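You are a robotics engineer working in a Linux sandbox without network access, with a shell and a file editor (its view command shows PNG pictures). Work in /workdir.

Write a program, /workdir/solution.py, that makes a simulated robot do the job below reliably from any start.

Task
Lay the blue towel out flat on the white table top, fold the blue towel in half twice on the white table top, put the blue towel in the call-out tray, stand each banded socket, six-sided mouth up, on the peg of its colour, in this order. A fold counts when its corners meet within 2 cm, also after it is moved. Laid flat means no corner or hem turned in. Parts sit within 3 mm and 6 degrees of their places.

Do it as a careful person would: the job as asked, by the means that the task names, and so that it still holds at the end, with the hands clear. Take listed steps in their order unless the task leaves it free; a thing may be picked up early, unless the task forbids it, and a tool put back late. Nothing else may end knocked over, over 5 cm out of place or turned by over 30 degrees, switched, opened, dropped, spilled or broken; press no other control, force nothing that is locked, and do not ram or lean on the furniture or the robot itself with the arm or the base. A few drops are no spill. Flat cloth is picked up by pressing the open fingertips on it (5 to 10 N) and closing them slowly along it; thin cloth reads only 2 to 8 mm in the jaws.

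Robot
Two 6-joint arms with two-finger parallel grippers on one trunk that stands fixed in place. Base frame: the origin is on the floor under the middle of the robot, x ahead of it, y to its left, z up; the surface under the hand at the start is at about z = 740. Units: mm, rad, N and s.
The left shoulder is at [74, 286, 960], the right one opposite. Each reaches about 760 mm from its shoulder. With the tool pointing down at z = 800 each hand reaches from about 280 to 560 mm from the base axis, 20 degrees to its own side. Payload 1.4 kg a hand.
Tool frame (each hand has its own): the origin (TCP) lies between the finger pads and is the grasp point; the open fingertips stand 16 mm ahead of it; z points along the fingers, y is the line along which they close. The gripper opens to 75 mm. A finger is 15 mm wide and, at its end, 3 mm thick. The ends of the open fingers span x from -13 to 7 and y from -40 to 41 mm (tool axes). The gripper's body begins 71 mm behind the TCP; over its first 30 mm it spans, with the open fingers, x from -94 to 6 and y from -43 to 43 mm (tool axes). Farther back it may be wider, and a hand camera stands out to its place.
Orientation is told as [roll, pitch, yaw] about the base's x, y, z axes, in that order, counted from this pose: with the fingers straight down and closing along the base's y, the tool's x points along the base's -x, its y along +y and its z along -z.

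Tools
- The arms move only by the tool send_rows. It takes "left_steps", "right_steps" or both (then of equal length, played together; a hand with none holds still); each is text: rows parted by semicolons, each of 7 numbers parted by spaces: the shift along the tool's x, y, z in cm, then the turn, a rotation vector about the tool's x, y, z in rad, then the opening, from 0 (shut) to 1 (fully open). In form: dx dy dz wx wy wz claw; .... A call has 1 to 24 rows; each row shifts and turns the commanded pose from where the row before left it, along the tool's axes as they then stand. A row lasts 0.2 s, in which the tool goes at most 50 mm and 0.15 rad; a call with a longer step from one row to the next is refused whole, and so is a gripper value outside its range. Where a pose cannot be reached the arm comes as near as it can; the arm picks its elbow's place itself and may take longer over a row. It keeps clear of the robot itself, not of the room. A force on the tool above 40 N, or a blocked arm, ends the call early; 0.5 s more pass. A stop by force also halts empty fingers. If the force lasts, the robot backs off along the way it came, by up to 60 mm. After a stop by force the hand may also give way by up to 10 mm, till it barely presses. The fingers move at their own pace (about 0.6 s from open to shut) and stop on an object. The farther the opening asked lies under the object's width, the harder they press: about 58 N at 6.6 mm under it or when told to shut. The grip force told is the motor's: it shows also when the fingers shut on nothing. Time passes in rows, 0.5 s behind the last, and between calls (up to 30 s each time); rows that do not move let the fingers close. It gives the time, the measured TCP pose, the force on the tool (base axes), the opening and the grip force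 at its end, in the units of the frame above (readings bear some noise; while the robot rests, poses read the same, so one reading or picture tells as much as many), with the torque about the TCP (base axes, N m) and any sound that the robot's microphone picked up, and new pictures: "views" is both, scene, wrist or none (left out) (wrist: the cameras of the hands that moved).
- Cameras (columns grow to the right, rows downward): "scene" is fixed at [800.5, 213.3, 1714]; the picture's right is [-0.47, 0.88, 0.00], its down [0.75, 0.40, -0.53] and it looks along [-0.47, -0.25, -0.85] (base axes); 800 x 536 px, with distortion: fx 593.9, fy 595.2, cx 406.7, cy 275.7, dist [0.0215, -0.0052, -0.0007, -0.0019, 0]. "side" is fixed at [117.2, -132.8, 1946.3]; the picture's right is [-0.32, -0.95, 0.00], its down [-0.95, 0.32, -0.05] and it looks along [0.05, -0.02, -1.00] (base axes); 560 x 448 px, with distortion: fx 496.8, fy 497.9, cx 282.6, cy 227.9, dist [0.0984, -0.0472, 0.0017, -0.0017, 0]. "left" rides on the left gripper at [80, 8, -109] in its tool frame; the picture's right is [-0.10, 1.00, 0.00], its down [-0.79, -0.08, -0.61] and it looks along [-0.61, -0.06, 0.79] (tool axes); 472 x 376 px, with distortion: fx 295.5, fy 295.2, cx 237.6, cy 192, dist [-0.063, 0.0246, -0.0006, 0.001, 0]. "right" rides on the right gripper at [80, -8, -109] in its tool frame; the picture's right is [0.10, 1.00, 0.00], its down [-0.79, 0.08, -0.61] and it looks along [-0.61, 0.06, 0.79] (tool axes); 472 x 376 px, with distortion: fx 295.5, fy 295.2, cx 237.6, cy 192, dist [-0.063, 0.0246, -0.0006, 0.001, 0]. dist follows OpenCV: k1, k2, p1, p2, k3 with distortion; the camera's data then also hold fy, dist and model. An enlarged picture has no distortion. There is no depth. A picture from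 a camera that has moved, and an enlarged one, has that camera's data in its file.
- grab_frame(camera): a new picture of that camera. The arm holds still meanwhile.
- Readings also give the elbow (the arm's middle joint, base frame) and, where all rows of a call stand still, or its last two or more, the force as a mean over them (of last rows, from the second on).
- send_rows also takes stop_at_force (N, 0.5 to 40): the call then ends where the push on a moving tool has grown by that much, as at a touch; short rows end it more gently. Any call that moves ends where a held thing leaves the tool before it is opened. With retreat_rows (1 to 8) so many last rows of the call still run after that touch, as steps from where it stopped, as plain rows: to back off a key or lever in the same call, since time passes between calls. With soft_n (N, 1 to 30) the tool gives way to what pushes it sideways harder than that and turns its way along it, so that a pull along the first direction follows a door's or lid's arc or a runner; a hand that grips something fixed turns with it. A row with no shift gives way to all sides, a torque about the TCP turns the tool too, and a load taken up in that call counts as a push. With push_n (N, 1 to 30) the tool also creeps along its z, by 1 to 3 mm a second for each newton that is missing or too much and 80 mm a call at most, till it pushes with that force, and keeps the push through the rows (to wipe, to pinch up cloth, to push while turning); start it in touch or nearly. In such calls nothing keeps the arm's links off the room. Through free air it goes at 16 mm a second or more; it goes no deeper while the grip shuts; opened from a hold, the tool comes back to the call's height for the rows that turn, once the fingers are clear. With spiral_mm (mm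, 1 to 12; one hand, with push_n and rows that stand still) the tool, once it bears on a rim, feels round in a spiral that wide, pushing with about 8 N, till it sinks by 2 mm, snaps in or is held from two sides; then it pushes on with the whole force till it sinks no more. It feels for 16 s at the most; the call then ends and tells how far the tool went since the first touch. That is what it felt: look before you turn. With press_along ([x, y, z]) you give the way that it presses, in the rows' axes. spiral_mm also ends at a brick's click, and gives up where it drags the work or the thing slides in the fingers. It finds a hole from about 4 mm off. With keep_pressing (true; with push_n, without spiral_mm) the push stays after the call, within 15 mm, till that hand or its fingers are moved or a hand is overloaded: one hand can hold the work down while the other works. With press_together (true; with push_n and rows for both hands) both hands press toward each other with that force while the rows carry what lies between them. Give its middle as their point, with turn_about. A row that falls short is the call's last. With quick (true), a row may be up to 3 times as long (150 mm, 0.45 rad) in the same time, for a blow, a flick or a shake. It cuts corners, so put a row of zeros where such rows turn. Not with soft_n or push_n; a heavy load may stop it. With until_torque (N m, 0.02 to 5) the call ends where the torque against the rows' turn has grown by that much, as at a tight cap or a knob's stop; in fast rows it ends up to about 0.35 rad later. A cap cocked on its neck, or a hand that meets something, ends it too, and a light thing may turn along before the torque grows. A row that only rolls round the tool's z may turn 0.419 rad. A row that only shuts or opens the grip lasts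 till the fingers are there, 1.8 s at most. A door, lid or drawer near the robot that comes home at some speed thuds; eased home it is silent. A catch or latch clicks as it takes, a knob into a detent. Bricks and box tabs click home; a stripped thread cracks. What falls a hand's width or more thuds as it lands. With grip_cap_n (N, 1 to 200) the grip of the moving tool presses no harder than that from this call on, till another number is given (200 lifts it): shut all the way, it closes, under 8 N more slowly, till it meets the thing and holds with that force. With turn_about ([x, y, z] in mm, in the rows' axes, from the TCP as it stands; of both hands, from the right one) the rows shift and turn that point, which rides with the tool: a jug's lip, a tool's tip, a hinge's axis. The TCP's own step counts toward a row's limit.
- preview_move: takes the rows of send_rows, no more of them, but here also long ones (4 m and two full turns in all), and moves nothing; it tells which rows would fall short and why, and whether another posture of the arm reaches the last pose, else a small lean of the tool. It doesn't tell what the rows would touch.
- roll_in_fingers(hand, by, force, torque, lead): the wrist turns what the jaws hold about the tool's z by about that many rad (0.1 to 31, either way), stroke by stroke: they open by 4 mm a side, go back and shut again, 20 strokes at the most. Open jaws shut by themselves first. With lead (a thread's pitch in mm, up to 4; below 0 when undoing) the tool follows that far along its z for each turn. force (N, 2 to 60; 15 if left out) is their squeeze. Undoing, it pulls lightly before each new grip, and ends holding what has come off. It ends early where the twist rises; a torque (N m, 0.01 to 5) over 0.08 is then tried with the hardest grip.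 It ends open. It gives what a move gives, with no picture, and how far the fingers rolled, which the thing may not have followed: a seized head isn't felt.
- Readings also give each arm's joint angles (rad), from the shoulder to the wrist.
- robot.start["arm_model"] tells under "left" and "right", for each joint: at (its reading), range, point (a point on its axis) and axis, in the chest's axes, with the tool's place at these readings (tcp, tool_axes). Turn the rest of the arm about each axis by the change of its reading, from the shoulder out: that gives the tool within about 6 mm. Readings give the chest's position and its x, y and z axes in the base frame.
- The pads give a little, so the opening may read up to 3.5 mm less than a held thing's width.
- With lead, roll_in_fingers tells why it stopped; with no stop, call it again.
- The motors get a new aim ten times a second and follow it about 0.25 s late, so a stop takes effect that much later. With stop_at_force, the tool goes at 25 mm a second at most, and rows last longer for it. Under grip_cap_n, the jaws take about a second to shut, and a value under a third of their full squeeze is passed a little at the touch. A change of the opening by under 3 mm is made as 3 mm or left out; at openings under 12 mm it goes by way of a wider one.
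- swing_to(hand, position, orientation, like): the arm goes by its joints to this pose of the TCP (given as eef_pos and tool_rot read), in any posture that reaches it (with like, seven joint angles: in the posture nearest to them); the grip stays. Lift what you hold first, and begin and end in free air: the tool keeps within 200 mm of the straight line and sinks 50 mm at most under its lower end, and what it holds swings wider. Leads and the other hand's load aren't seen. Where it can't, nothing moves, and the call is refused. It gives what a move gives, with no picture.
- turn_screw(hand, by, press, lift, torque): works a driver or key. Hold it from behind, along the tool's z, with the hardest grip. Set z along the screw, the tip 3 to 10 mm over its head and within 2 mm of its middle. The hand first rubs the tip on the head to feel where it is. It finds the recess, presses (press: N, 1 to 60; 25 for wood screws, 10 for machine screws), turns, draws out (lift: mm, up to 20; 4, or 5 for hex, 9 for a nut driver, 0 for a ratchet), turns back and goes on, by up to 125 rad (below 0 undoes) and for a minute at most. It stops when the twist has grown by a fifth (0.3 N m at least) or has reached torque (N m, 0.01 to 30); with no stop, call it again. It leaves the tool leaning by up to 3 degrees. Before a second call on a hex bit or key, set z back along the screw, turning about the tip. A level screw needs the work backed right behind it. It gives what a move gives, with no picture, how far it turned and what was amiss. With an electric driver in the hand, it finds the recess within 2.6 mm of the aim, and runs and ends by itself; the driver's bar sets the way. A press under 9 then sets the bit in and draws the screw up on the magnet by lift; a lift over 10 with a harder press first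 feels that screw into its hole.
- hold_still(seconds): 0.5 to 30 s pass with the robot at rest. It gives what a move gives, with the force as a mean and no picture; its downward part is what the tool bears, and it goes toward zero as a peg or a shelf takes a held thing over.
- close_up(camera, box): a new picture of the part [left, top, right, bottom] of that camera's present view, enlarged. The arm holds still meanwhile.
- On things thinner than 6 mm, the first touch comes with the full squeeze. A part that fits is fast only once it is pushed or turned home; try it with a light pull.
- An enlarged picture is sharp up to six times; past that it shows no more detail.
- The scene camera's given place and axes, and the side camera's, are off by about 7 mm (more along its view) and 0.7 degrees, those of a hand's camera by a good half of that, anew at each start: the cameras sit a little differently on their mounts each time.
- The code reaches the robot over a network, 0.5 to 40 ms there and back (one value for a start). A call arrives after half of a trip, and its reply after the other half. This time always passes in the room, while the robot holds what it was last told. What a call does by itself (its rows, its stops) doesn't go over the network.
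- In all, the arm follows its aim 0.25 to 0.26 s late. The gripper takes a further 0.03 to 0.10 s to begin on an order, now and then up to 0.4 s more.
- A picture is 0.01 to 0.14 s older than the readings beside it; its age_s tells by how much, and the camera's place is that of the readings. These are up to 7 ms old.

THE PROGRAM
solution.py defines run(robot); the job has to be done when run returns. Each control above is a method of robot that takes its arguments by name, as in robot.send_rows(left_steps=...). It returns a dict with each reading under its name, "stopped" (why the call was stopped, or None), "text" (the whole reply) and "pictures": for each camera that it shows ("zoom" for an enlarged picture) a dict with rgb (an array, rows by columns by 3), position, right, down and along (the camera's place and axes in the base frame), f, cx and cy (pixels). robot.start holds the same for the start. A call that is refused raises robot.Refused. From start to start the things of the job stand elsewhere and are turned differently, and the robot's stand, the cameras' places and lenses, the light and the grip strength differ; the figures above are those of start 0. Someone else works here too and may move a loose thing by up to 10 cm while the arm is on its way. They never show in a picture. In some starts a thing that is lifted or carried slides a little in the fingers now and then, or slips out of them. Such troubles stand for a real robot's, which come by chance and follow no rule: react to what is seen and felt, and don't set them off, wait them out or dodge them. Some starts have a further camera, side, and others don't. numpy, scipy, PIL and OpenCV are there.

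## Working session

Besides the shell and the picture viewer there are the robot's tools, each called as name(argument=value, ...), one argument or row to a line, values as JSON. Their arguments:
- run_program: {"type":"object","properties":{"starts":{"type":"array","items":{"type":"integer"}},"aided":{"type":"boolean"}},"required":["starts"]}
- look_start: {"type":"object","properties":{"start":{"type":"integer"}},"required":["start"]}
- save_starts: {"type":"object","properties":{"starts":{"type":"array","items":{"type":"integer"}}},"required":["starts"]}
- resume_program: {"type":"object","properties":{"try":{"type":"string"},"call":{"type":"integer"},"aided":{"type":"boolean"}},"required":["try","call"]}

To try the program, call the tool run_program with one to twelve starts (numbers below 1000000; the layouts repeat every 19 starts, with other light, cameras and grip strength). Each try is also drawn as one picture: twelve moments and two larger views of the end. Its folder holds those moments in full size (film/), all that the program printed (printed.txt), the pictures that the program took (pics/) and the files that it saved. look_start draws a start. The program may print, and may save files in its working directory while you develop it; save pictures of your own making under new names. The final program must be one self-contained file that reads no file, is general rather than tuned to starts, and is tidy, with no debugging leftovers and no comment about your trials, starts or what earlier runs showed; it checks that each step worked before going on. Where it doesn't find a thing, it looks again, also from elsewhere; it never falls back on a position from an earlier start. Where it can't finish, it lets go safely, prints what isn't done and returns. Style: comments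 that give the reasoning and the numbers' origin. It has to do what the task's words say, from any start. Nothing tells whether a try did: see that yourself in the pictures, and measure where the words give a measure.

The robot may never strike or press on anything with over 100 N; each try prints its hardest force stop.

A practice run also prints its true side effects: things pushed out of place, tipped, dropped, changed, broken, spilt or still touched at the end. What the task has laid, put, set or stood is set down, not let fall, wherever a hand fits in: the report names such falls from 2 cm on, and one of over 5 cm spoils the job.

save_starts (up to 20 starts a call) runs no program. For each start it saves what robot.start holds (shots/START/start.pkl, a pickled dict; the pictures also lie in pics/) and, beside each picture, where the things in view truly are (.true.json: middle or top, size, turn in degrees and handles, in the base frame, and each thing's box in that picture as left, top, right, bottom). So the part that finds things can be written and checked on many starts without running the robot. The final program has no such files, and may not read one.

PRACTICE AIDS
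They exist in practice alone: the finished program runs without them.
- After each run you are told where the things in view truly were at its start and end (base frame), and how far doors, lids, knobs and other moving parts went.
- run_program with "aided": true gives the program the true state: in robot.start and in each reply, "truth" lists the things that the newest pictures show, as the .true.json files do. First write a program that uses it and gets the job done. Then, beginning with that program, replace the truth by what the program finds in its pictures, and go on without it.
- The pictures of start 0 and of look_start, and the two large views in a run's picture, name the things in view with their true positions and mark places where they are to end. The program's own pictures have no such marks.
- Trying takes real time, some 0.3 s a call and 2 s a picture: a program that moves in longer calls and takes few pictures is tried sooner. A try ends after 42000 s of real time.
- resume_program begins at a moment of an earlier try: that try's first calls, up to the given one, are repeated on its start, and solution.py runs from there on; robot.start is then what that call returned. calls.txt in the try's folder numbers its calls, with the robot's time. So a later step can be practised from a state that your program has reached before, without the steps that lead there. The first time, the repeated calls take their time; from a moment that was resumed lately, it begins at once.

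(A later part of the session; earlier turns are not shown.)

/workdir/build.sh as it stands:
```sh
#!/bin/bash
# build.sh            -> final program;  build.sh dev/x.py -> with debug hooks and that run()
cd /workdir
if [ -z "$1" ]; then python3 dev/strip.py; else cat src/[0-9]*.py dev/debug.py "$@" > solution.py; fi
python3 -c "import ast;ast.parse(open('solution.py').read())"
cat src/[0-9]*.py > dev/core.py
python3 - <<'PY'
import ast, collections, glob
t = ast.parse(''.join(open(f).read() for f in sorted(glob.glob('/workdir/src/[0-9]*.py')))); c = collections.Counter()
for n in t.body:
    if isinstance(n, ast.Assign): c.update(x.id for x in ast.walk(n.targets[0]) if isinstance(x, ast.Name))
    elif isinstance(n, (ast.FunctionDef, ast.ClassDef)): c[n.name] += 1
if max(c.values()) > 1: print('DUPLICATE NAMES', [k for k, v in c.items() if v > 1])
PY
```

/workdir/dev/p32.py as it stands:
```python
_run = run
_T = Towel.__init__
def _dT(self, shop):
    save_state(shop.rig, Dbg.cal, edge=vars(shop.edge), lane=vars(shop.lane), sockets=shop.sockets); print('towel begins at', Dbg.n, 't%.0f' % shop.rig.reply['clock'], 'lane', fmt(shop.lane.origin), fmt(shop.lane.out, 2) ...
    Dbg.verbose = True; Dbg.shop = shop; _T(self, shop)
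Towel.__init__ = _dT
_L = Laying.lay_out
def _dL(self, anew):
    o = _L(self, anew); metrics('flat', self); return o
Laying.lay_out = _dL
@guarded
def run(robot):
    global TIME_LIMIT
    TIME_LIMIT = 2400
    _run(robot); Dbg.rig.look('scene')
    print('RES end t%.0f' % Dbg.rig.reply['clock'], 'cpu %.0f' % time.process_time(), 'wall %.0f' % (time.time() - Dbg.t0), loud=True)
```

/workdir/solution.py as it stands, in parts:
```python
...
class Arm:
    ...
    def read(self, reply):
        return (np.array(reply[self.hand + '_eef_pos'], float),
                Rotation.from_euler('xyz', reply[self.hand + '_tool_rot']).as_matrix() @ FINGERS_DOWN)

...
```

```bash
cd /workdir && cat src/62_lay.py
```

```text
# ----------------------------------------------------------------------------------------------
# Laying the towel out flat
# ----------------------------------------------------------------------------------------------

BITE = 18.0      # how far over its tip a hanging corner is taken
TIP_Z = 1030.0   # just over the shoulders, where level fingers reach freely
HANG_Z = 1500.0  # from here the longest hang ends at TIP_Z
GRIP_INSET = 19.0  # from a side hem to the middle of the pinch
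LONGEST_HEM_SPAN = TOWEL_LONG - 4  # hands that stand farther apart hold a diagonal
CURLED, TURNED_IN = 8.0, 12.5  # by how much a corner falls short of the hems' crossing; the least that folds over is 15 mm
DROP = TOWEL_SHORT - HELD  # how far the towel hangs under a pinched long hem


class Laying(Cloth):
    """Hangs the towel from a long hem and draws it onto the table, till it lies flat.

    What hung lowest comes to lie cleanly. So the towel is first drawn outward, which leaves
    clean corners on the near side, and then by those toward the robot.
    """

    def __init__(self, shop):
        super().__init__(shop)
        self.known_corner = None
        self.random = np.random.default_rng(0)  # varies the choice of corner, so that a failure is not repeated

    def lay_out(self, anew):
        """Returns the flat towel's outline. With `anew`, it is not left as it lies even if that is flat."""
        lane, tries, last, area = self.lane, 0, None, 0.0
        while not self.shop.out_of_time():
            outlines = self.survey()
            outline, gain = outlines[0], outlines[0].area / TOWEL_AREA - area
            area += gain
            box, short_by, blunt = self.flaws(outline)
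            log('flat? short by %s area %.3f blunt %s skew %.0f' % (fmt(short_by), area, fmt(blunt), (box[2] + box[3] - box[0] - box[1]) @ unit(box[1] + box[2] - box[0] - box[3]) / 2))
            if not anew and self.is_flat(outline, TURNED_IN if last == 'pressed' else CURLED):
                return outline
            if not anew and last != 'pressed' and self.is_flat(outline, 25):
                for k in np.flatnonzero(blunt >= CURLED):
                    self.press_corner(outline, box[k], unit(unit(box[k - 1] - box[k]) + unit(box[k - 3] - box[k])))
                last = 'pressed'
                continue
            anew, far_good = False, abs(short_by[2]) < 13 and blunt[2:].max() < 17
            ends = [outline.extreme(-lane.out + way * lane.side) for way in (-1, 1)]
            if far_good and area > 0.86 and (last == 'inward' or last == 'wiped' and gain > 0.01):
                self.smooth_near_hem(outline, ends)
                last = 'wiped'
                continue
            open_enough = (area > 0.55 and dist(*ends) > 0.72 * TOWEL_LONG
                           or last == 'outward' and area > 0.45 and dist(*ends) > 0.88 * TOWEL_LONG)
            grips = [self.plan_pinch(outline, hand, end, heading(ends[1] - ends[0])) for hand, end in zip(HANDS, ends)] \
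                if open_enough and tries < 3 else [None]
            if all(grips):
                corners = self.likely_corners(outlines)
                sharp = all(any(dist(c.point, end) < 12 and c.trust > 0.2 for c in corners) for end in ends)
                log('near hem', fmt(ends), '%.0f' % dist(*ends), last, sharp)
                span = self.pinch_corners({hand: (end, *grip[1:]) for hand, end, grip in zip(HANDS, ends, grips)}) \
                    and self.hang(DROP + 70, taut=abs(dist(*ends) - TOWEL_LONG) < 8)
                whole_hem = span and abs(span + 2 * GRIP_INSET - TOWEL_LONG) < 25
                tries += 0.5 if whole_hem else 1
                last = 'inward' if whole_hem and (last == 'outward' or last == 'wiped' and sharp and far_good) else 'outward'
            else:
                tries, last = 0, 'outward'
                span = self.take_any_corner(outlines) and self.take_lowest_corner() and self.take_long_hem()
            log('LAY', last, span)
            if not (span and (self.lay_inward(span) if last == 'inward' else self.lay_outward(span))):
                last = None
                self.put_down()
        raise GiveUp('the towel would not lie flat')

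    def flaws(self, outline):
        """The corners from the near left on, how short the sides are and how blunt the corners.
        A hem turned in makes a side short, a corner turned in leaves it blunt."""
        box = outline.rectangle(self.lane.side)
        return box, np.tile([TOWEL_LONG, TOWEL_SHORT], 2) - dist(box, np.roll(box, -1, 0)), dist(box[:, None], outline.rim).min(1)

    def is_flat(self, outline, bluntest=TURNED_IN):
        _, short_by, blunt = self.flaws(outline)
        return outline.area > 0.975 * TOWEL_AREA and np.abs(short_by).max() < 10 and blunt.max() < bluntest

    def press_corner(self, outline, corner, inward):
        """A corner that was creased stands up. The shut fingers find the cloth's height, skim out over the corner and press it down."""
        rig, first, last = self.rig, corner + 40 * inward, corner + 6 * inward
        choices = [(abs(lean) + abs(turn) / 2, hand, aim(yaw, lean)) for hand in HANDS for turn in (0, 0.5, -0.5, 1.0, -1.0)
                   for yaw in heading(inward) + turn + np.array([-0.5, 0.5]) * np.pi
                   for lean in [rig.least_lean(hand, [first, last, first + 100 * UP], yaw)] if lean is not None]
        if not (choices and self.shop.free_for_fingers(np.array([first, last])).all()):
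            return
        _, hand, R = min(choices, key=lambda choice: choice[0])
        exact = self.aim_at(outline, {hand: (first, R)}, 100)
        if exact and self.touch_down(exact, 0.0, WIPE_FORCE):
            tip = rig.tip(hand) + 6 * UP
            rig.move({hand: [(tip, R), (tip + last - first, R)]}, speed=SLOW)
            rig.set_jaws(hand, [0] * 10, **self.pressing([hand], PINCH_FORCE))
            rig.shift(hand, 50 * UP, speed=120)
        log('pressed corner', hand, fmt(corner))
        rig.park([hand])

    def smooth_near_hem(self, outline, ends):
        """Wipes out what the pinches have left of their ridges. Near the chest, the fingers tilt to stay clear of it."""
        rig, lane, poses = self.rig, self.lane, {}
        room = np.clip(min(self.shop.edge.depth(ends).min() - 10, ((ends - lane.origin) @ lane.out).min() + 12), 0, 35)
        for hand, end in zip(HANDS, ends):
            spot = outline.pinch_spot(end, aim(heading(lane.side)), 0, INSET, self.shop.free_for_fingers)
            if spot is None:
                return
            axes = [trailing(aim(heading(lane.side), lean), lane.out, tilt) for lean in np.arange(0, 0.85, 0.1) for tilt in (0, 0.2, 0.4, 0.6)]
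            R = next((R for R in axes if all(rig.room(hand, spot - step * lane.out, R) > 0.06 for step in (0, room))), None)
            poses[hand] = None if R is None else self.aim_at_corner(hand, end, spot, R, 0, INSET - 2)
            if poses[hand] is None:
                return
        if self.touch_down(poses, 0.0, WIPE_FORCE):
            self.wipe([(room / 8, 2.5, 0)] * 8)

    def likely_corners(self, outlines):
        """The first outline's corners. One that lies on the table is in the same place in all views."""
        corners = outlines[0].corners()
        for other in outlines[1:]:
            seconds = other.corners()
            for corner in corners:
                same = [c.trust for c in seconds if dist(c.point, corner.point) < 12]
                corner.trust = (corner.trust + max(same, default=0.0)) / 2
        return corners

    def take_any_corner(self, outlines):
        """The right hand pinches what looks most like a corner; the nearer it is, the longer the towel hangs.

        What it cannot reach, the left hand takes, so as to put it down in the lane.
        """
        outline, corners = outlines[0], self.likely_corners(outlines)
        for hand in ('right', 'left'):
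            choices = []
            for corner in corners:
                grip = self.plan_pinch(outline, hand, corner.point, heading(corner.point - outline.middle) + np.pi / 2)
                if grip:
                    known = self.known_corner is not None and dist(corner.point, self.known_corner) < 45
                    worth = corner.trust + known + dist(corner.point, outline.middle) / 300 - grip[0] / 200 + self.random.uniform(0, 0.2)
                    choices.append((worth, corner.point, *grip[1:]))
            if choices:
                self.known_corner = None
                return self.pinch_corners({hand: max(choices, key=lambda choice: choice[0])[1:]}) and hand == 'right'
        return False

    def hanging_place(self):
        """A spot over the lane that is far enough from both shoulders for level fingers."""
        spots = np.array([self.lane.place(out, side) for out in range(100, 300, 20) for side in range(0, 400, 20)])
        cost = (np.abs(dist(spots, SHOULDER['left']) - 590) + 2 * np.maximum(320 - dist(spots, SHOULDER['right']), 0)
                + 2 * np.maximum(dist(spots, SHOULDER['right']) - 400, 0) + np.maximum(150 - self.shop.gap(spots), 0))
        return spots[cost.argmin()]

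    def take_lowest_corner(self):
        """Wherever the towel hangs from, its lowest point is a corner. The left hand takes that in the air."""
        rig, place = self.rig, self.hanging_place()
        yaw = heading(place - SHOULDER['right'])
        clear = 200 if self.lane.gap(rig.tip('right')) < 30 else LONGEST_HANG
        if not self.carry({'right': [rig.within_reach('right', at_height(rig.tip('right'), TABLE_Z + clear), rig.axes('right')),
                                     (at_height(place, max(1200, TABLE_Z + clear)), aim(yaw, 1.1)), (at_height(place, HANG_Z), aim(yaw, 1.95))]}, speed=200):
            return False
        yaw = heading(place - SHOULDER['left'])
        lowest = at_height(place, TIP_Z)
        for _ in range(4):
            rig.jaws['left'] = FULL_OPENING
            held, views = rig.tip('right'), []
            for turn, back in ((0, 220), (-0.6, 190), (0.5, 190), (0, 90)):
                lean = 1.5 if back > 100 else 1.6 + max(lowest[2] - 1020, 0) / 550
                R = aim(yaw + (-0.1 if turn > 0 else turn), lean)  # facing it from the right, the wrist would meet the post
                rig.move({'left': rig.way_to('left', lowest - back * aim(yaw + turn, lean)[:, 2], R)}, speed=240, rest=1)
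                views.append(rig.look('left'))
                if turn >= 0:
                    lowest = lowest_point(views, held, lambda view, points: rig.clear_of_fingers('left', view, points))
                if not self.holds('right'):
                    return False
                too_high = 200 if lowest is None else min(lowest[2] - TIP_Z, 200)
                if too_high > 90 and held[2] > HANG_Z - 30:  # a short hang is lowered to the left hand
                    self.carry({'right': [(held - too_high * UP, rig.axes('right'))]}, speed=150)
                    lowest = at_height(place, TIP_Z)
                    break
                if lowest is None:
                    return False
            else:
                log('lowest', fmt(lowest)); true_corners()
                rig.go('left', lowest + BITE * UP + 26 * R[:, 2], R, speed=100, rest=1)
                rig.set_jaws('left', [50, 25, 0, 0, 0])
                if self.holds('left'):
                    return True
                rig.jaws['left'] = FULL_OPENING
                rig.shift('left', -130 * R[:, 2])
        return False

    def take_long_hem(self):
        """The left hand keeps its corner while the right one moves to the other end of its long hem.

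        Held by a diagonal, the towel lies down as two triangles. The long hem must be the upper
        one's, since what lies on a hem stays draped over it when it is lifted; laying the towel
        outward instead puts the other triangle on top. Returns the hands' span.
        """
        rig, lane = self.rig, self.lane
        span = self.hang(DROP + 100)
        for _ in range(3):
            # Under a diagonal the side corners hang 170 to 250 mm deep.
            if not (span and self.carry(self.hem_poses(span, [(lane.depth, 290), (lane.depth, 255), (lane.depth - 150, 170), (60, 30), (40, 20)]), speed=130)):
                return None
            self.middle = lane.place(TOWEL_SHORT / 2, span / 2)
            outline, corner = self.free_hem_end(rig.tip('right'), 0.8)
            if corner is None and outline.area > 0.65 * TOWEL_AREA:  # it was the hem already
                return self.hang(DROP + 130)
            if corner is None and span > 330:
                if not (self.carry(self.hem_poses(span, [(60, 200), (15, 290)]), speed=170)
                        and self.carry(self.hem_poses(span, [(15, 255), (170, 165), (300, 30), (320, 20)],
                                                      [(15, 255), (110, 190), (150, 110), (150, 100)]), speed=130)):
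                    return None
                released = rig.tip('right')
                self.let_go(['right'])
                rig.park(['right'])
                outline, corner = self.free_hem_end(released, 0.5)
            else:
                self.let_go(['right'])
            grip = corner is not None and self.plan_pinch(outline, 'right', corner, heading(corner - rig.tip('left')))
            if not (grip and self.pinch_corners({'right': (corner, *grip[1:])})):
                break
            span = self.hang(DROP + 130)
            if not span or span < LONGEST_HEM_SPAN:
                return span
        else:
            return None
        # The kept corner is a true one. Hung from that next time, the towel comes down by a diagonal.
        if self.carry({'left': rig.carry_poses('left', [lane.place(70, 0, 2 * SET_DOWN)], heading(lane.side))}, speed=100):
            self.known_corner = rig.tip('left')
            self.let_go(['left'])
        return None

    def free_hem_end(self, other, evidence):
        """An outline and a corner in it, away from the `other` one, from which a long hem runs uncovered to the left hand."""
        held = self.rig.tip('left')
        outlines = self.survey(park=False)
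        choices = [(outline.hem_evidence(corner.point, held), corner.trust, outline, corner.point)
                   for outline in outlines for corner in outline.corners()
                   if 0.75 < np.linalg.norm(corner.point - held) / TOWEL_LONG < 1.03 and dist(corner.point, other) > 150]
        log('hem ends', ' '.join('%s %.2f %.2f' % (fmt(c[3]), c[0], c[1]) for c in choices))
        choices = [choice for choice in choices if choice[0] > evidence]
        return max(choices, key=lambda choice: choice[0] + choice[1] / 2)[2:] if choices else (outlines[0], None)

    def hang(self, up, taut=False):
        """Lifts the towel between the hands and pulls it taut. Returns their span, or None if it slipped."""
        rig = self.rig
        span = np.linalg.norm(rig.tip('right') - rig.tip('left')) - (0 if taut else 10)
        ends = self.hem_poses(span, [(150, up)])
        rise = max(TABLE_Z + 190 - min(rig.tip(hand)[2] for hand in HANDS), 0)
        if not self.carry({hand: [rig.within_reach(hand, rig.tip(hand) + rise * UP, rig.axes(hand))] + ends[hand] for hand in HANDS}, speed=170):
            return None
        if not all(rig.reached(hand, ends[hand][0][0]) for hand in HANDS) and not self.carry(ends):
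            return None
        span = span if taut else self.stretch()
        log('span', span); rig.look('scene'); true_corners()
        return span

    def stretch(self):
        """The right hand creeps away till the cloth is taut. The push is told beyond the joints'
        friction, which would set off a stop by force at once."""
        rig, span = self.rig, 0.0
        while all(map(self.holds, HANDS)):
            line = rig.tip('right') - rig.tip('left')
            if np.linalg.norm(line) < span + 12 or np.linalg.norm(line) > TOWEL_DIAGONAL:
                return np.linalg.norm(line) - 12  # this much the pull has stretched it
            span = np.linalg.norm(line)
            rig.set_jaws('right', [0] * 12, push_n=4.0, press_along=(rig.axes('right').T @ unit(line)).tolist())
        return None

    def lay_outward(self, span):
        """The lower hem meets the table on a gentle slope, which turns it backward wherever it hangs
        between 170 and 260 mm deep. How the held hem lands does not matter."""
        last = min(self.lane.depth - 40, 290)
        if not self.carry(self.hem_poses(span, [(10, 310), (10, 265), (145, 170), (last, 75), (last - 40, 20)]), speed=130):
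            return False
        self.let_go(HANDS)
        self.middle = self.lane.place(TOWEL_SHORT / 2, span / 2)
        return True

    def lay_inward(self, span):
        """Draws the towel toward the robot. The hem hangs over the pinch's ridge like a flap; sinking
        a little backward at the end turns it forward, under the leading fingertips."""
        first = self.lane.depth
        last = max(first - 290, 90)  # the near hem ends 90 mm nearer than this
        touch = first - last - 190  # the rest of the way lays the hanging length down
        way = [(first, DROP + 40), (first, DROP + 18), (first - touch, DROP - 30), (last + 40, 62), (last, 50)]
        if not self.carry(self.hem_poses(span, way), speed=130):
            return False
        down = self.hem_poses(span, [(last + 15, SET_DOWN)])
        for hand, [(tip, R)] in down.items():  # the leading fingertip goes a little lower, so that it surely draws the hem
            lean = self.rig.least_lean(hand, [tip, tip - 70 * self.lane.out], yaw_of(R))
            down[hand] = [(tip, R if lean is None else trailing(aim(yaw_of(R), lean), -self.lane.out, 0.07))]
        if not self.carry(down, speed=SLOW):
            return False
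        # The fingertips press on the cloth and open, the trailing ones at rest; then they wipe the ridge flat.
        opening = PINCH_OPENING + 8
        self.rig.set_jaws(HANDS, [0] * 8, **self.pressing(HANDS, WIPE_FORCE + 0.5))
        self.wipe([(opening / 16, 0, opening * k / 8) for k in range(1, 9)] + [(5, 1.5, opening)] * 8)
        self.middle = self.lane.place(TOWEL_SHORT / 2, span / 2)
        return True
```

```bash
cd /workdir && cat src/64_fold.py src/80_job.py
```

```text
# ----------------------------------------------------------------------------------------------
# Planning the folds and the way into the tray
# ----------------------------------------------------------------------------------------------

PACKET_LONG, PACKET_WIDE = TOWEL_LONG / 2, TOWEL_SHORT / 2
END_INSET = 22.0  # from the short hems to the pinches of the first fold
HALF_DROP = (TOWEL_SHORT - PINCH_OPENING) / 2  # how far the halves hang under these pinches
CREASE_GRIP, CREASE_OPENING = (25.0, 7.5), 45.0  # for the second fold: from the short hem and from the first crease
# The second fold's half circle: degrees, height, tilt, and what is added to the radius. It starts slack, so that the
# cloth buckles and is not dragged. It ends high, as the whole weight of the upper half would draw the lower one along.
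PAGE_TURN = ((20, 60, 0.0, -8), (35, 60, 0.2, -8), (50, 50, 0.4, -8), *((angle, 45, 0.4, 0) for angle in range(65, 141, 15)),
             (155, 55, 0.4, 0), (168, 55, 0.4, 2), (172, 35, 0.4, 2), (175, 15, 0.4, 3))
SPINE_OPENING, SPINE_DEEP = 45.0, 23.0  # a deeper grip would draw the top layer off the others
TRAILER = 110.0  # from the grip on the spine to the middle of what drags on the table
SCOOP_LEANS = (0.0, 0.1, -0.1, 0.2, -0.2, 0.3, -0.3, 0.4, -0.4, 0.5, 0.6)


def scoop_axes(yaw, lean, facing, layers, opening):
    """Tilted so that the outer fingertip runs on the table while the inner one bears on the layers."""
    return trailing(aim(yaw, lean), facing, layers / max(opening, 11.5))


class Bed:
    """Where the folded towel lies: from the first crease's left end, `along` that crease and `out` to the hems."""

    def __init__(self, corner, along, length=TOWEL_LONG):
        self.corner, self.along, self.out, self.length = at_height(corner, TABLE_Z), along, np.cross(UP, along), length

    def place(self, along, out, up=0.0):
        return self.corner + along * self.along + out * self.out + up * UP


class FoldPlans:
    """The hands' ways for a bed. Each plan comes with its strain: about the radians by which the arms'
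    reach keeps the hands off their best poses, and infinity where there is no way."""

    def __init__(self, shop):
        self.shop, self.rig = shop, shop.rig

    def best_bed(self):
        """The bed on which all three steps strain least. Swinging the hanging towel round would shift its halves."""
        shop, choices = self.shop, []
        for out, side, turn in product(range(40, 130, 20), range(-160, 50, 20), (-0.15, 0, 0.15)):
            bed = Bed(shop.lane.place(out, side), rot(turn * UP) @ shop.lane.side)
            corner = np.array([toward(angle) for angle in np.radians(np.arange(30, 151, 10))]) * np.hypot(PACKET_LONG + 10, PACKET_WIDE)
            swept = np.array([bed.place(along, out) for along in np.linspace(-10, TOWEL_LONG + 10, 9) for out in (-5, 60, 120, 190)]
                             + [bed.place(PACKET_LONG + along, out) for along, out, _ in corner])
            if shop.gap(swept).min() > 15 and shop.edge.depth(swept).min() > 10:
                choices.append((self.first_fold(bed)[0] + abs(turn) + abs(side) / 1000, bed))
        best = (np.inf, None)
        for strain, bed in sorted(choices, key=lambda choice: choice[0]):
            strain += self.page_turn(bed)[0] if strain < best[0] else 0
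            strain += self.into_tray(Bed(bed.place(PACKET_LONG, 0), bed.along))[0] if strain < best[0] else 0
            best = min(best, (strain, bed), key=lambda choice: choice[0])
        if best[1] is None:
            raise GiveUp('there is no place on the table where the hands can fold the towel')
        log('bed', '%.2f' % best[0], fmt(best[1].corner), '%.0f' % np.degrees(heading(best[1].along)))
        return best[1]

    def first_fold(self, bed, leans=(0.4, 0.2)):
        """Strain and poses that lower the hanging halves and draw them toward the robot, crease first.

        The fingers trail where the arm needs that for its reach.
        """
        paths, strain = {}, 0.0
        for hand, along, lean in zip(HANDS, (END_INSET, TOWEL_LONG - END_INSET), leans):
            paths[hand], R = [], aim(heading(bed.along), lean)
            for out, up in ((190, HALF_DROP + 37), (186, HALF_DROP + 12), (136, HALF_DROP - 16), (36, 24), (16, SET_DOWN + 2)):
                tip = bed.place(along, out, up)
                trail = next((t for t in np.arange(0, 0.9, 0.1) if self.rig.room(hand, tip, trailing(R, -bed.out, t)) > 0.05), None)
                if trail is None:
                    return np.inf, None
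                paths[hand].append((tip, trailing(R, -bed.out, trail)))
                strain += trail / 6
        return strain, paths

    @staticmethod
    def half_circle(bed, lean):
        """Poses that lead the crease's left end round its middle to the right end. The fingers lean only at the start."""
        poses = []
        for angle, up, tilt, more in PAGE_TURN:
            spoke = rot(-np.radians(angle) * UP) @ -bed.along
            tip = bed.place(bed.length / 2, 0, up) + (bed.length / 2 - CREASE_GRIP[0] + more) * spoke
            poses.append((tip, trailing(aim(heading(spoke), lean * max(1 - angle / 140, 0)), np.cross(spoke, UP), tilt)))
        return poses

    def page_turn(self, bed):
        """Strain, and the right hand's lean at the crease's left end."""
        for lean in SCOOP_LEANS:
            scoop = [(bed.place(*CREASE_GRIP, up), scoop_axes(heading(-bed.along), lean, -bed.out, 3, CREASE_OPENING)) for up in (0, 100)]
            if all(self.rig.room('right', *pose) > 0.08 for pose in scoop + self.half_circle(bed, lean)):
                return 2 * abs(lean), lean
        return np.inf, None

    def drag_way(self, packet):
        """The fingers' way with the spine, from the packet's left end over the tray's near rim into the bay.

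        The packet follows like a trailer. Lists the fingers' place and the packet's heading.
        """
        forward, step = self.shop.into_bay(), 10.0
        # The way keeps to the left, the first crease's side, so that the loose corners stay off the bay's wall.
        wall = at_height(self.shop.rail.place(BAY_CENTRE) - BAY_HALF[1] * forward + 10 * np.cross(UP, forward), TABLE_Z)
        tip, course = packet.place(SPINE_DEEP + 15, PACKET_WIDE / 2), heading(-packet.along)
        tail, way, last = tip + TRAILER * packet.along, [], PACKET_LONG - SPINE_DEEP + 42
        while (tip - wall) @ forward < last and len(way) < 150:
            ahead = wall + ((tip - wall) @ forward + 70) * forward
            course += np.clip(wrap(heading(ahead - tip) - course), -step / 80, step / 80)
            tip = tip + step * toward(course)
            tail = tip - TRAILER * unit(tip - tail)
            # The rim is 28 mm high, and the spine droops beside the fingers.
            up = np.interp((tip - wall) @ forward, [-110, -45, 20, 90, last - 20, last], [28, 48, 56, 52, 42, 26])
            way.append((tip + up * UP, heading(tip - tail)))
        return way[::-1][::4][::-1]

    def into_tray(self, packet):
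        """Strain, hand, spot and yaw and lean for the scoop, and poses into the bay."""
        rig, shop, way, best = self.rig, self.shop, self.drag_way(packet), (np.inf, None, None, None)
        tails = np.array([tip - TRAILER * toward(course) for tip, course in way])
        crossing = np.abs(shop.rail.tray_gap(tails) - 60).argmin()
        strain = 2 * abs(wrap(way[crossing][1] - heading(shop.into_bay()))) + sum(dist(tails, place).min() < 115 for place in shop.sockets.values())
        spot, facing = packet.place(SPINE_DEEP - SPINE_OPENING / 2, PACKET_WIDE / 2), -packet.along
        for hand, turn in product(HANDS, (-np.pi / 2, np.pi / 2)):
            yaw = heading(facing) + turn
            for lean in SCOOP_LEANS:
                first, last = (scoop_axes(yaw, lean, facing, 4, opening) for opening in (SPINE_OPENING, 0))
                if min(rig.room(hand, spot, first), rig.room(hand, spot + 120 * UP, first), rig.room(hand, spot - 45 * facing, last)) > 0.06:
                    steps = [self.drawing(hand, tip, course, turn) for tip, course in way]
                    best = min(best, (strain + 2 * abs(lean) + max(off for off, _ in steps), hand, (spot, yaw, lean), [pose for _, pose in steps]),
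                               key=lambda choice: choice[0])
                    break
        return best

    def drawing(self, hand, tip, course, turn):
        """Strain and pose of a hand that draws the packet. It leans outward and lags in its turn as its reach needs."""
        tipping = np.cross(unit(at_height(tip - SHOULDER[hand], 0)), UP)
        for lean, lag in sorted(product(np.arange(0, 1.25, 0.1), np.arange(-0.6, 0.61, 0.15)), key=lambda off: np.abs(off).sum()):
            R = rot(tipping * lean) @ trailing(aim(course + turn + lag), toward(course), 0.3)
            if self.rig.room(hand, tip, R, 0) > 0.05:
                return lean + abs(lag), (tip, R)
        return np.inf, None


# ----------------------------------------------------------------------------------------------
# Folding the towel and putting it in the tray
# ----------------------------------------------------------------------------------------------

class Towel(Laying):
    def __init__(self, shop):
        super().__init__(shop)
        self.plans = FoldPlans(shop)
        self.along = shop.lane.side  # the way that the towel's long hems run

    def fold_into_tray(self):
        """Takes the towel from state to state. A step that has left it as it lay is tried again;
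        if that does not help, or if a step has spoilt it, it is laid out anew."""
        steps = self.fold_lengthwise, self.fold_across, self.put_in_tray
        states = (self.is_flat,
                  lambda outline: self.is_folded(outline, TOWEL_LONG),
                  lambda outline: self.is_folded(outline, PACKET_LONG),
                  self.is_in_tray)
        outline, done, tries = self.lay_out(False), 0, 0
        while done < len(steps):
            made = steps[done](outline)
            self.put_down()
            outline = self.survey()[0]
            log('STEP', done, made); fold_data(self, done + made)
            if made and states[done + 1](outline):
                done, tries = done + 1, 0
            elif tries < 2 and states[done](outline):
                tries += 1
            else:
                outline, done, tries = self.lay_out(True), 0, 0

    def fold_lengthwise(self, outline):
        """Both hands pinch the towel along its middle and lift it: the ridge becomes the crease,
        and the halves hang corner to corner. Then it is laid on the table again."""
        rig, bed = self.rig, self.plans.best_bed()
        box = outline.rectangle(self.lane.side)
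        ends = np.array([box[0] + box[3], box[1] + box[2]]) / 2
        along = unit(ends[1] - ends[0])
        spots = ends + np.outer([END_INSET, -END_INSET], along)
        # A hand keeps one lean all the way, so as not to wring the crease.
        leans = [[lean for lean in np.arange(0, 0.81, 0.05) if all(rig.room(hand, spot + up * UP, aim(heading(along), lean)) > 0.06 for up in (0, 90))]
                 for hand, spot in zip(HANDS, spots)]
        strain, leans = min(((self.plans.first_fold(bed, pair)[0] + sum(pair), pair) for pair in product(*leans)), default=(np.inf, None))
        log('fold1', strain, leans)
        grips = strain < np.inf and self.aim_at(outline, {hand: (spot, aim(heading(along), lean)) for hand, spot, lean in zip(HANDS, spots, leans)}, 100)
        if not (grips and self.close_on(grips)):
            return False
        if not self.carry({hand: [(at_height(rig.tip(hand), CLOTH_Z + HALF_DROP + 40), rig.axes(hand))] for hand in HANDS}, speed=100):
            return False
        spare = dist(*spots) - (TOWEL_LONG - 2 * END_INSET)
        paths = self.plans.first_fold(bed, leans)[1]
        paths['right'] = [(tip + spare * bed.along, R) for tip, R in paths['right']]
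        if not self.carry(paths, speed=100):
            return False
        self.let_go(HANDS, -bed.out)
        self.middle, self.along = bed.place(TOWEL_LONG / 2, PACKET_WIDE / 2), bed.along
        return True

    def bed_of(self, outline):
        """Set by the far corners, so that a fold across the bed's middle brings these together."""
        box = outline.rectangle(self.along)
        along = unit(box[2] - box[3])
        return Bed(box[0], along, (box[2] + box[3] - 2 * box[0]) @ along)

    def scoop(self, hand, spot, yaw, lean, facing, layers, opening, follow):
        """Takes all layers at a folded edge: the inner finger pins them while the outer one runs under them
        from the bare table. The hand follows the outer finger by the share `follow` of the jaws' stroke."""
        def motion(a, b):
            before, after = (scoop_axes(yaw, lean, facing, layers, gap) for gap in (a, b))
            return np.r_[follow * (b - a) * facing, rotvec(after @ before.T)]

        return self.close_on({hand: (spot, scoop_axes(yaw, lean, facing, layers, opening))}, opening, 7.5, 2.0 * layers, motion=motion)

    def fold_across(self, outline):
        """The right hand scoops up the crease at the left end, and turns that half over like a page.

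        The crease is stiff and leads the rest of the half round with it, so the layers stay as they lie.
        The hand's own camera first finds both of the crease's ends.
        """
        seen = self.bed_of(outline)
        lean, ends = self.plans.page_turn(seen)[1], []
        log('fold2', fmt(seen.corner), '%.0f' % np.degrees(heading(seen.along)), lean, '%.0f' % seen.length)
        if lean is None:
            return False
        for along, R in ((seen.length - CREASE_GRIP[0], trailing(aim(heading(seen.along)), -seen.out, 0.2)),
                         (CREASE_GRIP[0], scoop_axes(heading(-seen.along), lean, -seen.out, 3, CREASE_OPENING))):
            exact = self.aim_at(outline, {'right': (seen.place(along, CREASE_GRIP[1]), R)}, 120)
            if exact is None:
                return False
            ends.append(exact['right'][0])
        along = unit(ends[0] - ends[1])
        bed = Bed(Bed(ends[1], along).place(*np.negative(CREASE_GRIP)), along, dist(*ends) + 2 * CREASE_GRIP[0])
        if not self.scoop('right', ends[1], heading(-along), lean, -bed.out, 3, CREASE_OPENING, 0.5):
            return False
        snap(self, 'scooped', seen)
        poses = self.plans.half_circle(bed, lean)
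        if not (self.carry({'right': poses[:-2]}, speed=80) and self.carry({'right': poses[-2:]}, speed=SLOW)):
            return False
        snap(self, 'turned')
        self.let_go(['right'], -bed.out, 34.0)
        self.middle, self.along = bed.place(1.5 * PACKET_LONG, PACKET_WIDE / 2), bed.along
        return True

    def put_in_tray(self, outline):
        """Scoops up the packet's spine and draws it over the rim. The rest stays flat, so the layers keep their places.

        The hand follows by more than half of the jaws' stroke, as a taut top layer would be drawn off the others.
        """
        rig = self.rig
        self.shop.follow_tray()
        packet, forward = self.bed_of(outline), self.shop.into_bay()
        strain, hand, grip, poses = self.plans.into_tray(packet)
        log('into tray', hand, '%.2f' % strain, grip and grip[2])
        if hand is None:
            return False
        spot, yaw, lean = grip
        exact = self.aim_at(outline, {hand: (spot, scoop_axes(yaw, lean, -packet.along, 4, SPINE_OPENING))}, 120)
        if not (exact and self.scoop(hand, exact[hand][0], yaw, lean, -packet.along, 4, SPINE_OPENING, 0.6)):
            return False
        snap(self, 'scooped')
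        if not self.carry({hand: poses}, speed=80):
            return False
        snap(self, 'dragged')
        R = rig.axes(hand)
        ahead = 25 * R[:, 1] * np.sign(R[:, 1] @ forward)
        rig.jaws[hand] = 50.0  # the outer finger makes way for the spine to unroll, and must not sink in doing so
        rig.shift(hand, at_height(ahead, abs(ahead[2])), speed=SLOW, rest=2)
        rig.shift(hand, 20 * UP - 50 * R[:, 2], speed=SLOW)
        self.middle, self.along = poses[-1][0] - 70 * forward, -forward
        return True

    def is_folded(self, outline, length):
        """Layers that do not meet make the outline larger than the packet should be, or leave its corners blunt."""
        box = outline.rectangle(self.along)
        over = dist(box, np.roll(box, -1, 0)) - np.tile([length, TOWEL_SHORT / 2], 2)
        blunt = dist(box[:, None], outline.rim).min(1)
        log('folded? over', fmt(over), 'blunt', fmt(blunt), 'area %.3f' % (outline.area / length / TOWEL_SHORT * 2))
        return np.abs(over).max() < 17 and blunt.max() < 18 and outline.area < 1.12 * length * TOWEL_SHORT / 2

    def is_in_tray(self, outline):
        self.shop.follow_tray()
        rail = self.shop.rail
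        beyond = (np.abs(rail.local(outline.rim) - BAY_CENTRE)[:, :2] - BAY_HALF).max()
        log('beyond the bay %.0f' % beyond)
        return self.is_folded(outline, PACKET_LONG) and beyond < 8


# ----------------------------------------------------------------------------------------------
# The job
# ----------------------------------------------------------------------------------------------

TIME_LIMIT = 3000.0


class Shop:
    """What is known of the workplace: the tray, the table's edge, the sockets and the towel's lane."""

    def __init__(self, rig, calibration):
        self.rig, self.rail = rig, calibration.rail
        self.edge = TableEdge(self.rail, [fitted for name, _, fitted, _ in calibration.sightings if name in HANDS]
                              + [self.rail.seen_from(view) for view in rig.fixed.values()])
        self.sockets = {}
        self.lane = None
        self.bay_filling = 0.0
        rig.ground = self.ground

    def gap(self, points, but=None):
        """Distance on the table to the tray or the nearest socket's side."""
        gaps = [self.rail.tray_gap(points)] + [dist(points, place) - 14 for k, place in self.sockets.items() if k != but]
        return np.min(gaps, 0)

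    def ground(self, points):
        """Height of what stands near the points."""
        heights = [np.where(self.rail.tray_gap(points) < 25, RAIL_Z + PEG_HEIGHT - 1, TABLE_Z)]
        heights += [np.where(dist(points, place) < 39, place[2] + HALF_LENGTH + 1, TABLE_Z) for place in self.sockets.values()]
        return np.max(heights, 0)

    def out_of_time(self):
        return self.rig.reply['clock'] > TIME_LIMIT

    def follow_tray(self):
        """Checks in the fixed cameras whether the tray has been moved, and notes its new place if so."""
        rail, fits = self.rail, []
        for name in self.rig.fixed:
            view = self.rig.look_at(name, rail.place([(x, y, 0) for x in (-140, 120) for y in (-260, 260)]))
            score, found = search_rail(view, rail.origin, 120, rail.yaw + np.radians(np.arange(-30, 31, 3)))
            fit, shift, turn = Sight(view, found.origin).fit_rail(found, found.origin, 200)
            log('tray', name, '%.2f %.2f' % (score, fit), fmt(found.origin + shift - rail.origin, 1), '%.3f' % (found.yaw + turn - rail.yaw))
            if score > 0.2 and fit > 0.2:
                fits.append((fit, Rail(*(found.origin + shift)[:2], found.yaw + turn)))
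        if fits and all(dist(found.place(PEGS), rail.place(PEGS)).max() > 6 for _, found in fits):
            self.rail = max(fits, key=lambda fit: fit[0])[1]

    def into_bay(self):
        """The bay's long axis, pointing away from the lane."""
        return self.rail.R[:, 1] * np.sign(self.rail.R[:, 1] @ (self.rail.origin - self.lane.place(0, TOWEL_LONG / 2)))

    def free_for_fingers(self, points):
        in_bay = (np.abs(self.rail.local(points) - BAY_CENTRE)[..., :2] < BAY_HALF - 15).all(-1)
        return in_bay | (self.gap(points) > 20) & (self.edge.depth(points) > 8) & (chest_gap(at_height(points, 800)) > 10)

    def is_open_table(self, points):
        """Within the lane's length and in front of the table's middle, clear of its edge and of the chest."""
        side = (points - self.lane.origin) @ self.lane.side
        return (side < TOWEL_DIAGONAL + 30) & (self.edge.depth(points) > 15) & (self.edge.depth(points) < 620) & (points[..., 0] > CHEST[1, 0] + 5)

    def bed(self, points):
        """Height of what a thing at the points rests on: the table, the rail, or the bay's floor and what is in it."""
        on_rail = self.rail.local(points)[..., 0] < BAY_CENTRE[0] - BAY_HALF[0]
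        return np.where(self.rail.tray_gap(points) > 0, TABLE_Z, np.where(on_rail, RAIL_Z, TABLE_Z + 4 + self.bay_filling))


def clear_lane(shop, sockets):
    """Chooses the towel's lane, and moves aside the sockets that the towel would sweep over."""
    sockets.survey(range(9))
    shop.lane = lane = Lane(shop.rail, shop.edge, shop.sockets.values())
    corners = [lane.place(out, side) for out in (0, lane.depth - 30) for side in (0, TOWEL_DIAGONAL)]
    corners.append(shop.rail.place(BAY_CENTRE) - BAY_HALF[1] * shop.into_bay())
    swept = cv2.convexHull(np.float32(np.vstack([Cloth(shop).survey()[0].rim, corners])[:, :2]))
    sockets.clear(lambda place, margin: -cv2.pointPolygonTest(swept, (float(place[0]), float(place[1])), True) < SOCKET_BERTH + margin)


def let_go_safely(rig):
    """Lowers whatever is still held till it rests, and takes the hands away."""
    for hand in HANDS:
        if rig.jaws[hand] == 0 and rig.opening(hand) > 0.7:
            rig.go(hand, at_height(rig.tip(hand), min(rig.tip(hand)[2], CARRY_Z + HALF_LENGTH)), speed=100)
            rig.set_jaws(hand, [0] * 20, push_n=2.0, press_along=(rig.axes(hand).T @ -UP).tolist())
            rig.set_jaws(hand, [PINCH_OPENING] * 3)
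    rig.park()


def run(robot):
    rig = Rig(robot)
    undone = 'the towel is not folded in the tray, and the sockets are not on their pegs'
    try:
        calibration = Calibration(rig)
        calibration.run()
        shop = Shop(rig, calibration)
        sockets = Sockets(shop)
        clear_lane(shop, sockets)
        Towel(shop).fold_into_tray()
        undone, shop.bay_filling = 'not all sockets are on their pegs', 10.0
        missing = sockets.stand_all()
        print('Not done: no socket stands on the peg for ' + ', '.join(missing) if missing else 'The job is done.')
    except (GiveUp, robot.Refused) as reason:
        print('Not done: %s (%s).' % (undone, reason))
    let_go_safely(rig)
```

```bash
cd /workdir && cat dev/debug.py dev/packs.py dev/off.py dev/p44.py dev/p36.py; ./build.sh dev/p32.py && python3 -c "import ast;ast.parse(open('solution.py').read())" && echo ok
```

```text
# ---- dev only ----
import time, pickle
from itertools import islice
from scipy.optimize import linear_sum_assignment
np.set_printoptions(suppress=True, linewidth=200)
def fmt(a, n=0):
    a = np.round(np.asarray(a, float), n)
    return str((a.astype(int) if n == 0 else a).tolist()).replace(' ', '')
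import builtins
_log = open('log.txt', 'w') if __name__ != 'offline' else None
def print(*a, loud=False, **k):
    builtins.print(*a, file=_log, flush=True, **k)
    if loud: builtins.print(*a, **k)
log = print
class Dbg:
    cal = None
    truth = {}; n = 0; verbose = True; views = []; t0 = time.time(); rig = None
_call = Rig.call
def _dcall(self, control, **a):
    t = time.time(); r = _call(self, control, **a); Dbg.n += 1; Dbg.rig = self
    for th in r.get('truth') or []:
        Dbg.truth[th['name'] + ('_bay' if th['name'] == 'call-out tray' and 'top' in th else '')] = th
    if control == 'send_rows' and (Dbg.verbose or r['stopped']):
        hs = [h for h in HANDS if h + '_steps' in a]
        print('  #%d t%.0f' % (Dbg.n, r['clock']), 'r%d' % (a[hs[0] + '_steps'].count(';') + 1), ' | '.join('%s %s F%s o%.1f g%.0f' % (h[0], fmt(self.tip(h)), fmt(r[h + '_force']), r[h + '_opening'], r[h + '_gripper_force']) for h in hs), (r['stopped'] or '')[:110])
    return r
Rig.call = _dcall
def _keep(f):
    def g(self, name, *a):
        v = f(self, name, *a)
        Dbg.views.append(dict(n=Dbg.n, name=name, p=v.p, R=v.R, pic={k: x for k, x in v.picture.items() if k != 'rgb'}, poses={h: self.pose(h) for h in HANDS}, truth=dict(Dbg.truth), corners=true_corners(False) if Dbg.cal and Dbg.cal.rail and 'call-out tray_bay' in Dbg.truth else None, opening={h: self.opening(h) for h in HANDS}))
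        v.n = Dbg.n; cv2.imwrite('v%03d_%s.png' % (Dbg.n, name), v.rgb[..., ::-1])
        pickle.dump(Dbg.views, open('views.pkl', 'wb'))
        return v
    return g
Rig.look = _keep(Rig.look); Rig.look_at = _keep(Rig.look_at)
def true_corners(show=True):
    t = Dbg.truth.get('blue towel')
    if t is None: return None
    c = mine(t['own_corners'])
    if show: print('     towel', fmt(c), t['lies_open'], 'top', t['top_z'], 'apart', fmt(sorted(np.linalg.norm(c[i] - c[j]) for i in range(4) for j in range(i)), 0)[1:-1].split(',')[1::4])
    return c
def mine(p):
    T = Dbg.truth['call-out tray_bay']; Q = rot([0, 0, np.radians(T['yaw'] + 90)])
    return Dbg.cal.rail.place((np.asarray(p, float) - T['top']) @ Q + BAY_CENTRE)
_ci = Calibration.__init__
def _dci(self, rig):
    _ci(self, rig); Dbg.cal = self
    for th in rig.robot.start.get('truth') or []:
        Dbg.truth[th['name'] + ('_bay' if th['name'] == 'call-out tray' and 'top' in th else '')] = th
Calibration.__init__ = _dci
def save_state(rig, cal, **more):
    pickle.dump(dict(arms={h: (a.error, a.mount) for h, a in rig.arms.items()}, fixed={n: (v.picture, v.p, v.R) for n, v in rig.fixed.items()},
        lenses={n: v.picture for n, v in rig.lenses.items()}, rail=(*cal.rail.origin[:2], cal.rail.yaw), truth=Dbg.truth, **more), open('state.pkl', 'wb'))
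def load_state(robot, path, n=0):
    s = pickle.load(open(path, 'rb'))
    rig = Rig.__new__(Rig); rig.robot = robot; rig.reply = robot.start; rig.arms = {}; rig.at_rest = False
    for h in HANDS:
        a = Arm.__new__(Arm); a.hand = h; a.error, a.mount = s['arms'][h]; rig.arms[h] = a
    rig.fixed = {n: View(*v) for n, v in s['fixed'].items()}; rig.lenses = {n: View(p) for n, p in s['lenses'].items()}
    if 'left_opening' in robot.start:
        rig.jaws = {h: 0.0 if robot.start[h + '_gripper_force'] > 3 else min(75.0, robot.start[h + '_opening']) for h in HANDS}
    Dbg.truth.update(s.get('truth', {})); cal = Calibration(rig); cal.rail = Rail(*s['rail']); Dbg.n = n; Dbg.rig = rig
    pickle.dump(s, open('state.pkl', 'wb'))
    return rig, cal, s
def restore(robot):
    """Claims the first queued experiment whose moment matches the clock."""
    import glob, os
    for f in sorted(glob.glob('/workdir/tmp/queue/*.pkl')):
        q = pickle.load(open(f, 'rb'))
        t = float(open('/workdir/runs/%s/calls.txt' % q['run']).read().split('\n')[q['call'] - 1].split()[1])
        if abs(t - robot.start['clock']) < 0.11:
            try: os.rename(f, f + '.done')
            except OSError: continue
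            break
    else: raise SystemExit('nothing queued')
    rig, cal, s = load_state(robot, '/workdir/runs/%s/state.pkl' % q['run'], q['call'])
    shop = Shop.__new__(Shop); shop.rig, shop.rail = rig, cal.rail; rig.ground = shop.ground
    shop.edge = TableEdge.__new__(TableEdge); vars(shop.edge).update(s['edge'])
    shop.lane = Lane.__new__(Lane); vars(shop.lane).update(s['lane']); shop.sockets = {COLOURS.index(k) if isinstance(k, str) else k: p for k, p in s['sockets'].items()}; shop.bay_filling = 0.0
    print('EXP', q, loud=True); Q.update(q)
    return rig, shop, q
def true_sockets(): return {COLOURS.index(k.split()[0]): mine(t['centre']) for k, t in Dbg.truth.items() if 'socket' in k}
def check_sockets(s):
    if not Dbg.truth: return
    T = true_sockets()
    print('   err', ' '.join('%s %s t%d' % (COLOURS[k][:3], fmt(s.places[k] - T[k]) if k in s.places else 'MISSING', Dbg.truth[COLOURS[k] + ' banded socket']['tilt']) for k in T if k not in s.places or np.linalg.norm(s.places[k] - T[k]) > 5 or Dbg.truth[COLOURS[k] + ' banded socket']['tilt'] > 5))
def check_one(k, centre):
    if Dbg.truth: print('   true', fmt(true_sockets()[k] - centre, 1), 't%d' % Dbg.truth[COLOURS[k] + ' banded socket']['tilt'], '#%d' % Dbg.n)
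def check_held(k, move):
    if Dbg.truth: print('   would end off by', fmt(true_sockets()[k] + move - Dbg.cal.rail.place(PEGS[k]) - 15 * UP, 1))
_sv = Cloth.survey
def _dsv(self, **k):
    o = _sv(self, **k); print('survey at', Dbg.n, len(o)); true_corners(); return o
Cloth.survey = _dsv
Q = {}
def snap(t, what, bed=None):
    rig = t.rig; c = np.mean([rig.tip(h) for h in HANDS if t.holds(h)] or [t.middle], 0)
    rig.look_at('scene', [at_height(c, z) + (x, y, 0) for x in (-150, 150) for y in (-200, 200) for z in (740, 880)])
    Dbg.bed = bed = bed or getattr(Dbg, 'bed', None); c = true_corners(False)
    if bed is None or c is None: print('SNAP', what, Dbg.n, end=''); return true_corners()
    A = np.array([bed.along, bed.out, UP]); f = lambda p: fmt((p - bed.corner) @ A.T)
    print('SNAP', what, Dbg.n, f(c), ' '.join('%s%s o%.1f' % (h[0], f(rig.tip(h)), rig.opening(h)) for h in HANDS if dist(rig.tip(h), rig.parked(h)[0]) > 40), 'gap %.0f' % rig.arm_gap({}), loud=Q.get('loud', False))
def guarded(f):
    import traceback
    def g(robot):
        try: f(robot)
        except Exception: traceback.print_exc(file=_log); print('CRASH', ' '.join(traceback.format_exc().split('\n')[-5:])[-300:], loud=True)
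    return g
def metrics(what, t):
    c = true_corners(False)
    if c is None: return print('RES %-6s' % what, 't%.0f #%d' % (t.rig.reply['clock'], Dbg.n), loud=True)
    D = np.linalg.norm(c[:, None] - c, axis=-1)
    print('RES %-6s' % what, 't%.0f #%d' % (t.rig.reply['clock'], Dbg.n), 'open', Dbg.truth['blue towel']['lies_open'], 'd01 %.0f d23 %.0f d03 %.0f d12 %.0f d02 %.0f d13 %.0f' % (D[0, 1], D[2, 3], D[0, 3], D[1, 2], D[0, 2], D[1, 3]), loud=True)
    return D
def fold_data(t, state):
    metrics('state%d' % state, t); rig = t.rig
    if state >= 2 and Dbg.truth:
        for name in rig.fixed: rig.look_at(name, [t.middle + (x, y, 0) for x in (-150, 150) for y in (-150, 150)])
        c = true_corners(False)
        if np.ptp(c, axis=0).max() < 60:
            c = c.mean(0); hand = min(HANDS, key=lambda h: dist(c, SHOULDER[h])); yaw = heading(c - SHOULDER[hand])
            rig.move({hand: rig.way_to(hand, *rig.within_reach(hand, c + 90 * UP + 20 * toward(yaw), aim(yaw, 0.3)))}, speed=240, rest=1)
            rig.look_at(hand, c + 60 * BOX); rig.park()
        print('fold data till', Dbg.n)
"""packet moments of a batch: (run, state, {camera: view}, true corners)"""
from off import *
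def packs(*batches):
    out = []
    for b in batches:
      for d in sorted(glob.glob('/workdir/runs/%s_start*' % b), key=lambda d: int(d.split('start')[1])):
        run = d.split('/')[-1]; L = open(d + '/log.txt').read().split('\n'); V = None
        for l in L:
            if l.startswith('RES state'): state, n = int(l[9]), int(l.split()[3][1:])
            if l.startswith('fold data till'):
                V = V or views(run); vs = {('hand' if V[k].name in HANDS else V[k].name): V[k] for k in sorted(V) if n < k <= int(l.split()[-1])}
                out.append((run, state, vs, V[n].d['corners'], [V[k] for k in (n - 1, n) if k in V and V[k].name not in HANDS]))
    return out
if __name__ == '__main__':
    tiles = []
    for run, state, vs, c, _ in packs('113'):
        v = vs.get(sys.argv[1])
        if v is None: continue
        u = v.pixels(c.mean(0)); s = 260 / (90 * v.focal[0] / np.linalg.norm(c.mean(0) - v.p))
        im = cv2.warpAffine(v.rgb, np.array([[s, 0, 130 - s * u[0]], [0, s, 110 - s * u[1]]]), (260, 220), flags=cv2.INTER_AREA)
        cv2.putText(im, '%s s%d d%.0f' % (run[9:], state, np.linalg.norm(c[:, None] - c, axis=-1).max()), (5, 15), 0, .5, (255, 255, 0), 1); tiles.append(im)
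    while len(tiles) % 6: tiles.append(tiles[0] * 0)
    save('a.png', np.vstack([np.hstack(tiles[k:k + 6]) for k in range(0, len(tiles), 6)]))
import sys, pickle, glob, json
sys.path.insert(0, '/workdir/dev')
from core import *
np.set_printoptions(suppress=True, linewidth=200, precision=1)
def fmt(a, n=0):
    a = np.round(np.asarray(a, float), n)
    return str((a.astype(int) if n == 0 else a).tolist()).replace(' ', '')
import core
core.fmt = fmt; core.Q = {}; core.log = lambda *a, **k: None
def views(run):
    out = {}
    for d in pickle.load(open('/workdir/runs/%s/views.pkl' % run, 'rb')):
        pic = dict(d['pic']); im = cv2.imread('/workdir/runs/%s/v%03d_%s.png' % (run, d['n'], d['name']))
        if im is None: continue
        pic['rgb'] = im[..., ::-1].copy()
        v = View(pic, d['p'], d['R']); v.d = d; v.name = d['name']; v.n = d['n']; out[d['n']] = v
    return out
def start(n): return pickle.load(open('/workdir/shots/%d/start.pkl' % n, 'rb'))
def save(name, rgb): cv2.imwrite('/workdir/tmp/' + name, np.clip(np.nan_to_num(rgb), 0, 255).astype(np.uint8)[..., ::-1])
def rig_of(run):
    s = pickle.load(open('/workdir/runs/%s/state.pkl' % run, 'rb')); rig = Rig.__new__(Rig); rig.arms = {}; rig.jaws = {h: 75.0 for h in HANDS}
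    for h in HANDS:
        a = Arm.__new__(Arm); a.hand = h; a.error, a.mount = s['arms'][h]; rig.arms[h] = a
    shop = Shop.__new__(Shop); shop.rig, shop.rail = rig, Rail(*s['rail']); rig.ground = shop.ground
    shop.edge = TableEdge.__new__(TableEdge); vars(shop.edge).update(s['edge']); shop.lane = Lane.__new__(Lane); vars(shop.lane).update(s['lane']); shop.sockets = dict(s['sockets']); shop.bay_filling = 10.0
    return rig, shop, s
# tray scoop variants from a folded packet
def stack(what, along):
    c = true_corners(False); A = np.array([along, np.cross(UP, along), UP]); d = (c - c.mean(0)) @ A.T; d[:, 2] = c[:, 2] - TABLE_Z
    print(what, fmt(d), 'max %.0f' % np.linalg.norm(c[:, None] - c, axis=-1).max(), 'at', fmt(c.mean(0)[:2]), 'o%.1f' % min(map(Dbg.rig.opening, HANDS)), loud=True)
_snap = snap
def snap(t, what, bed=None):
    Q['loud'] = False; _snap(t, what, bed); stack(what, t.along if what != 'dragged' else -t.shop.into_bay())
@guarded
def run(robot):
    global SPINE_DEEP, SPINE_OPENING
    rig, shop, q = restore(robot)
    SPINE_DEEP, SPINE_OPENING = q.get('deep', SPINE_DEEP), q.get('opening', SPINE_OPENING)
    t = Towel(shop); t.middle = shop.lane.place(100, 1.5 * PACKET_LONG); t.along = toward(np.radians(q.get('along', -90)))
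    outline = t.survey()[0]; t.along = t.bed_of(outline).along; stack('before', t.along)
    made = t.put_in_tray(outline); t.put_down(); outline = t.survey()[0]
    stack('end %s %s' % (made, t.is_in_tray(outline)), t.along)
# from a resumed moment: carry on with the job from state Q['done']
@guarded
def run(robot):
    rig, shop, q = restore(robot)
    t = Towel(shop); t.middle = shop.lane.place(100, TOWEL_LONG / 2)
    steps = t.fold_lengthwise, t.fold_across, t.put_in_tray
    if 'along' in q: t.along = toward(np.radians(q['along']))
    outline = t.survey()[0]
    for done in range(q['done'], q.get('last', 3)):
        made = steps[done](outline)
        t.put_down(); outline = t.survey()[0]
        print('STEP', done, made, loud=True); metrics('state%d' % (done + made), t); snap(t, 'end%d' % done)
        ok = [lambda: t.is_folded(outline, TOWEL_LONG), lambda: t.is_folded(outline, PACKET_LONG), lambda: t.is_in_tray(outline)][done]()
        print('ok', ok, loud=True)
        if not made: break
ok
```

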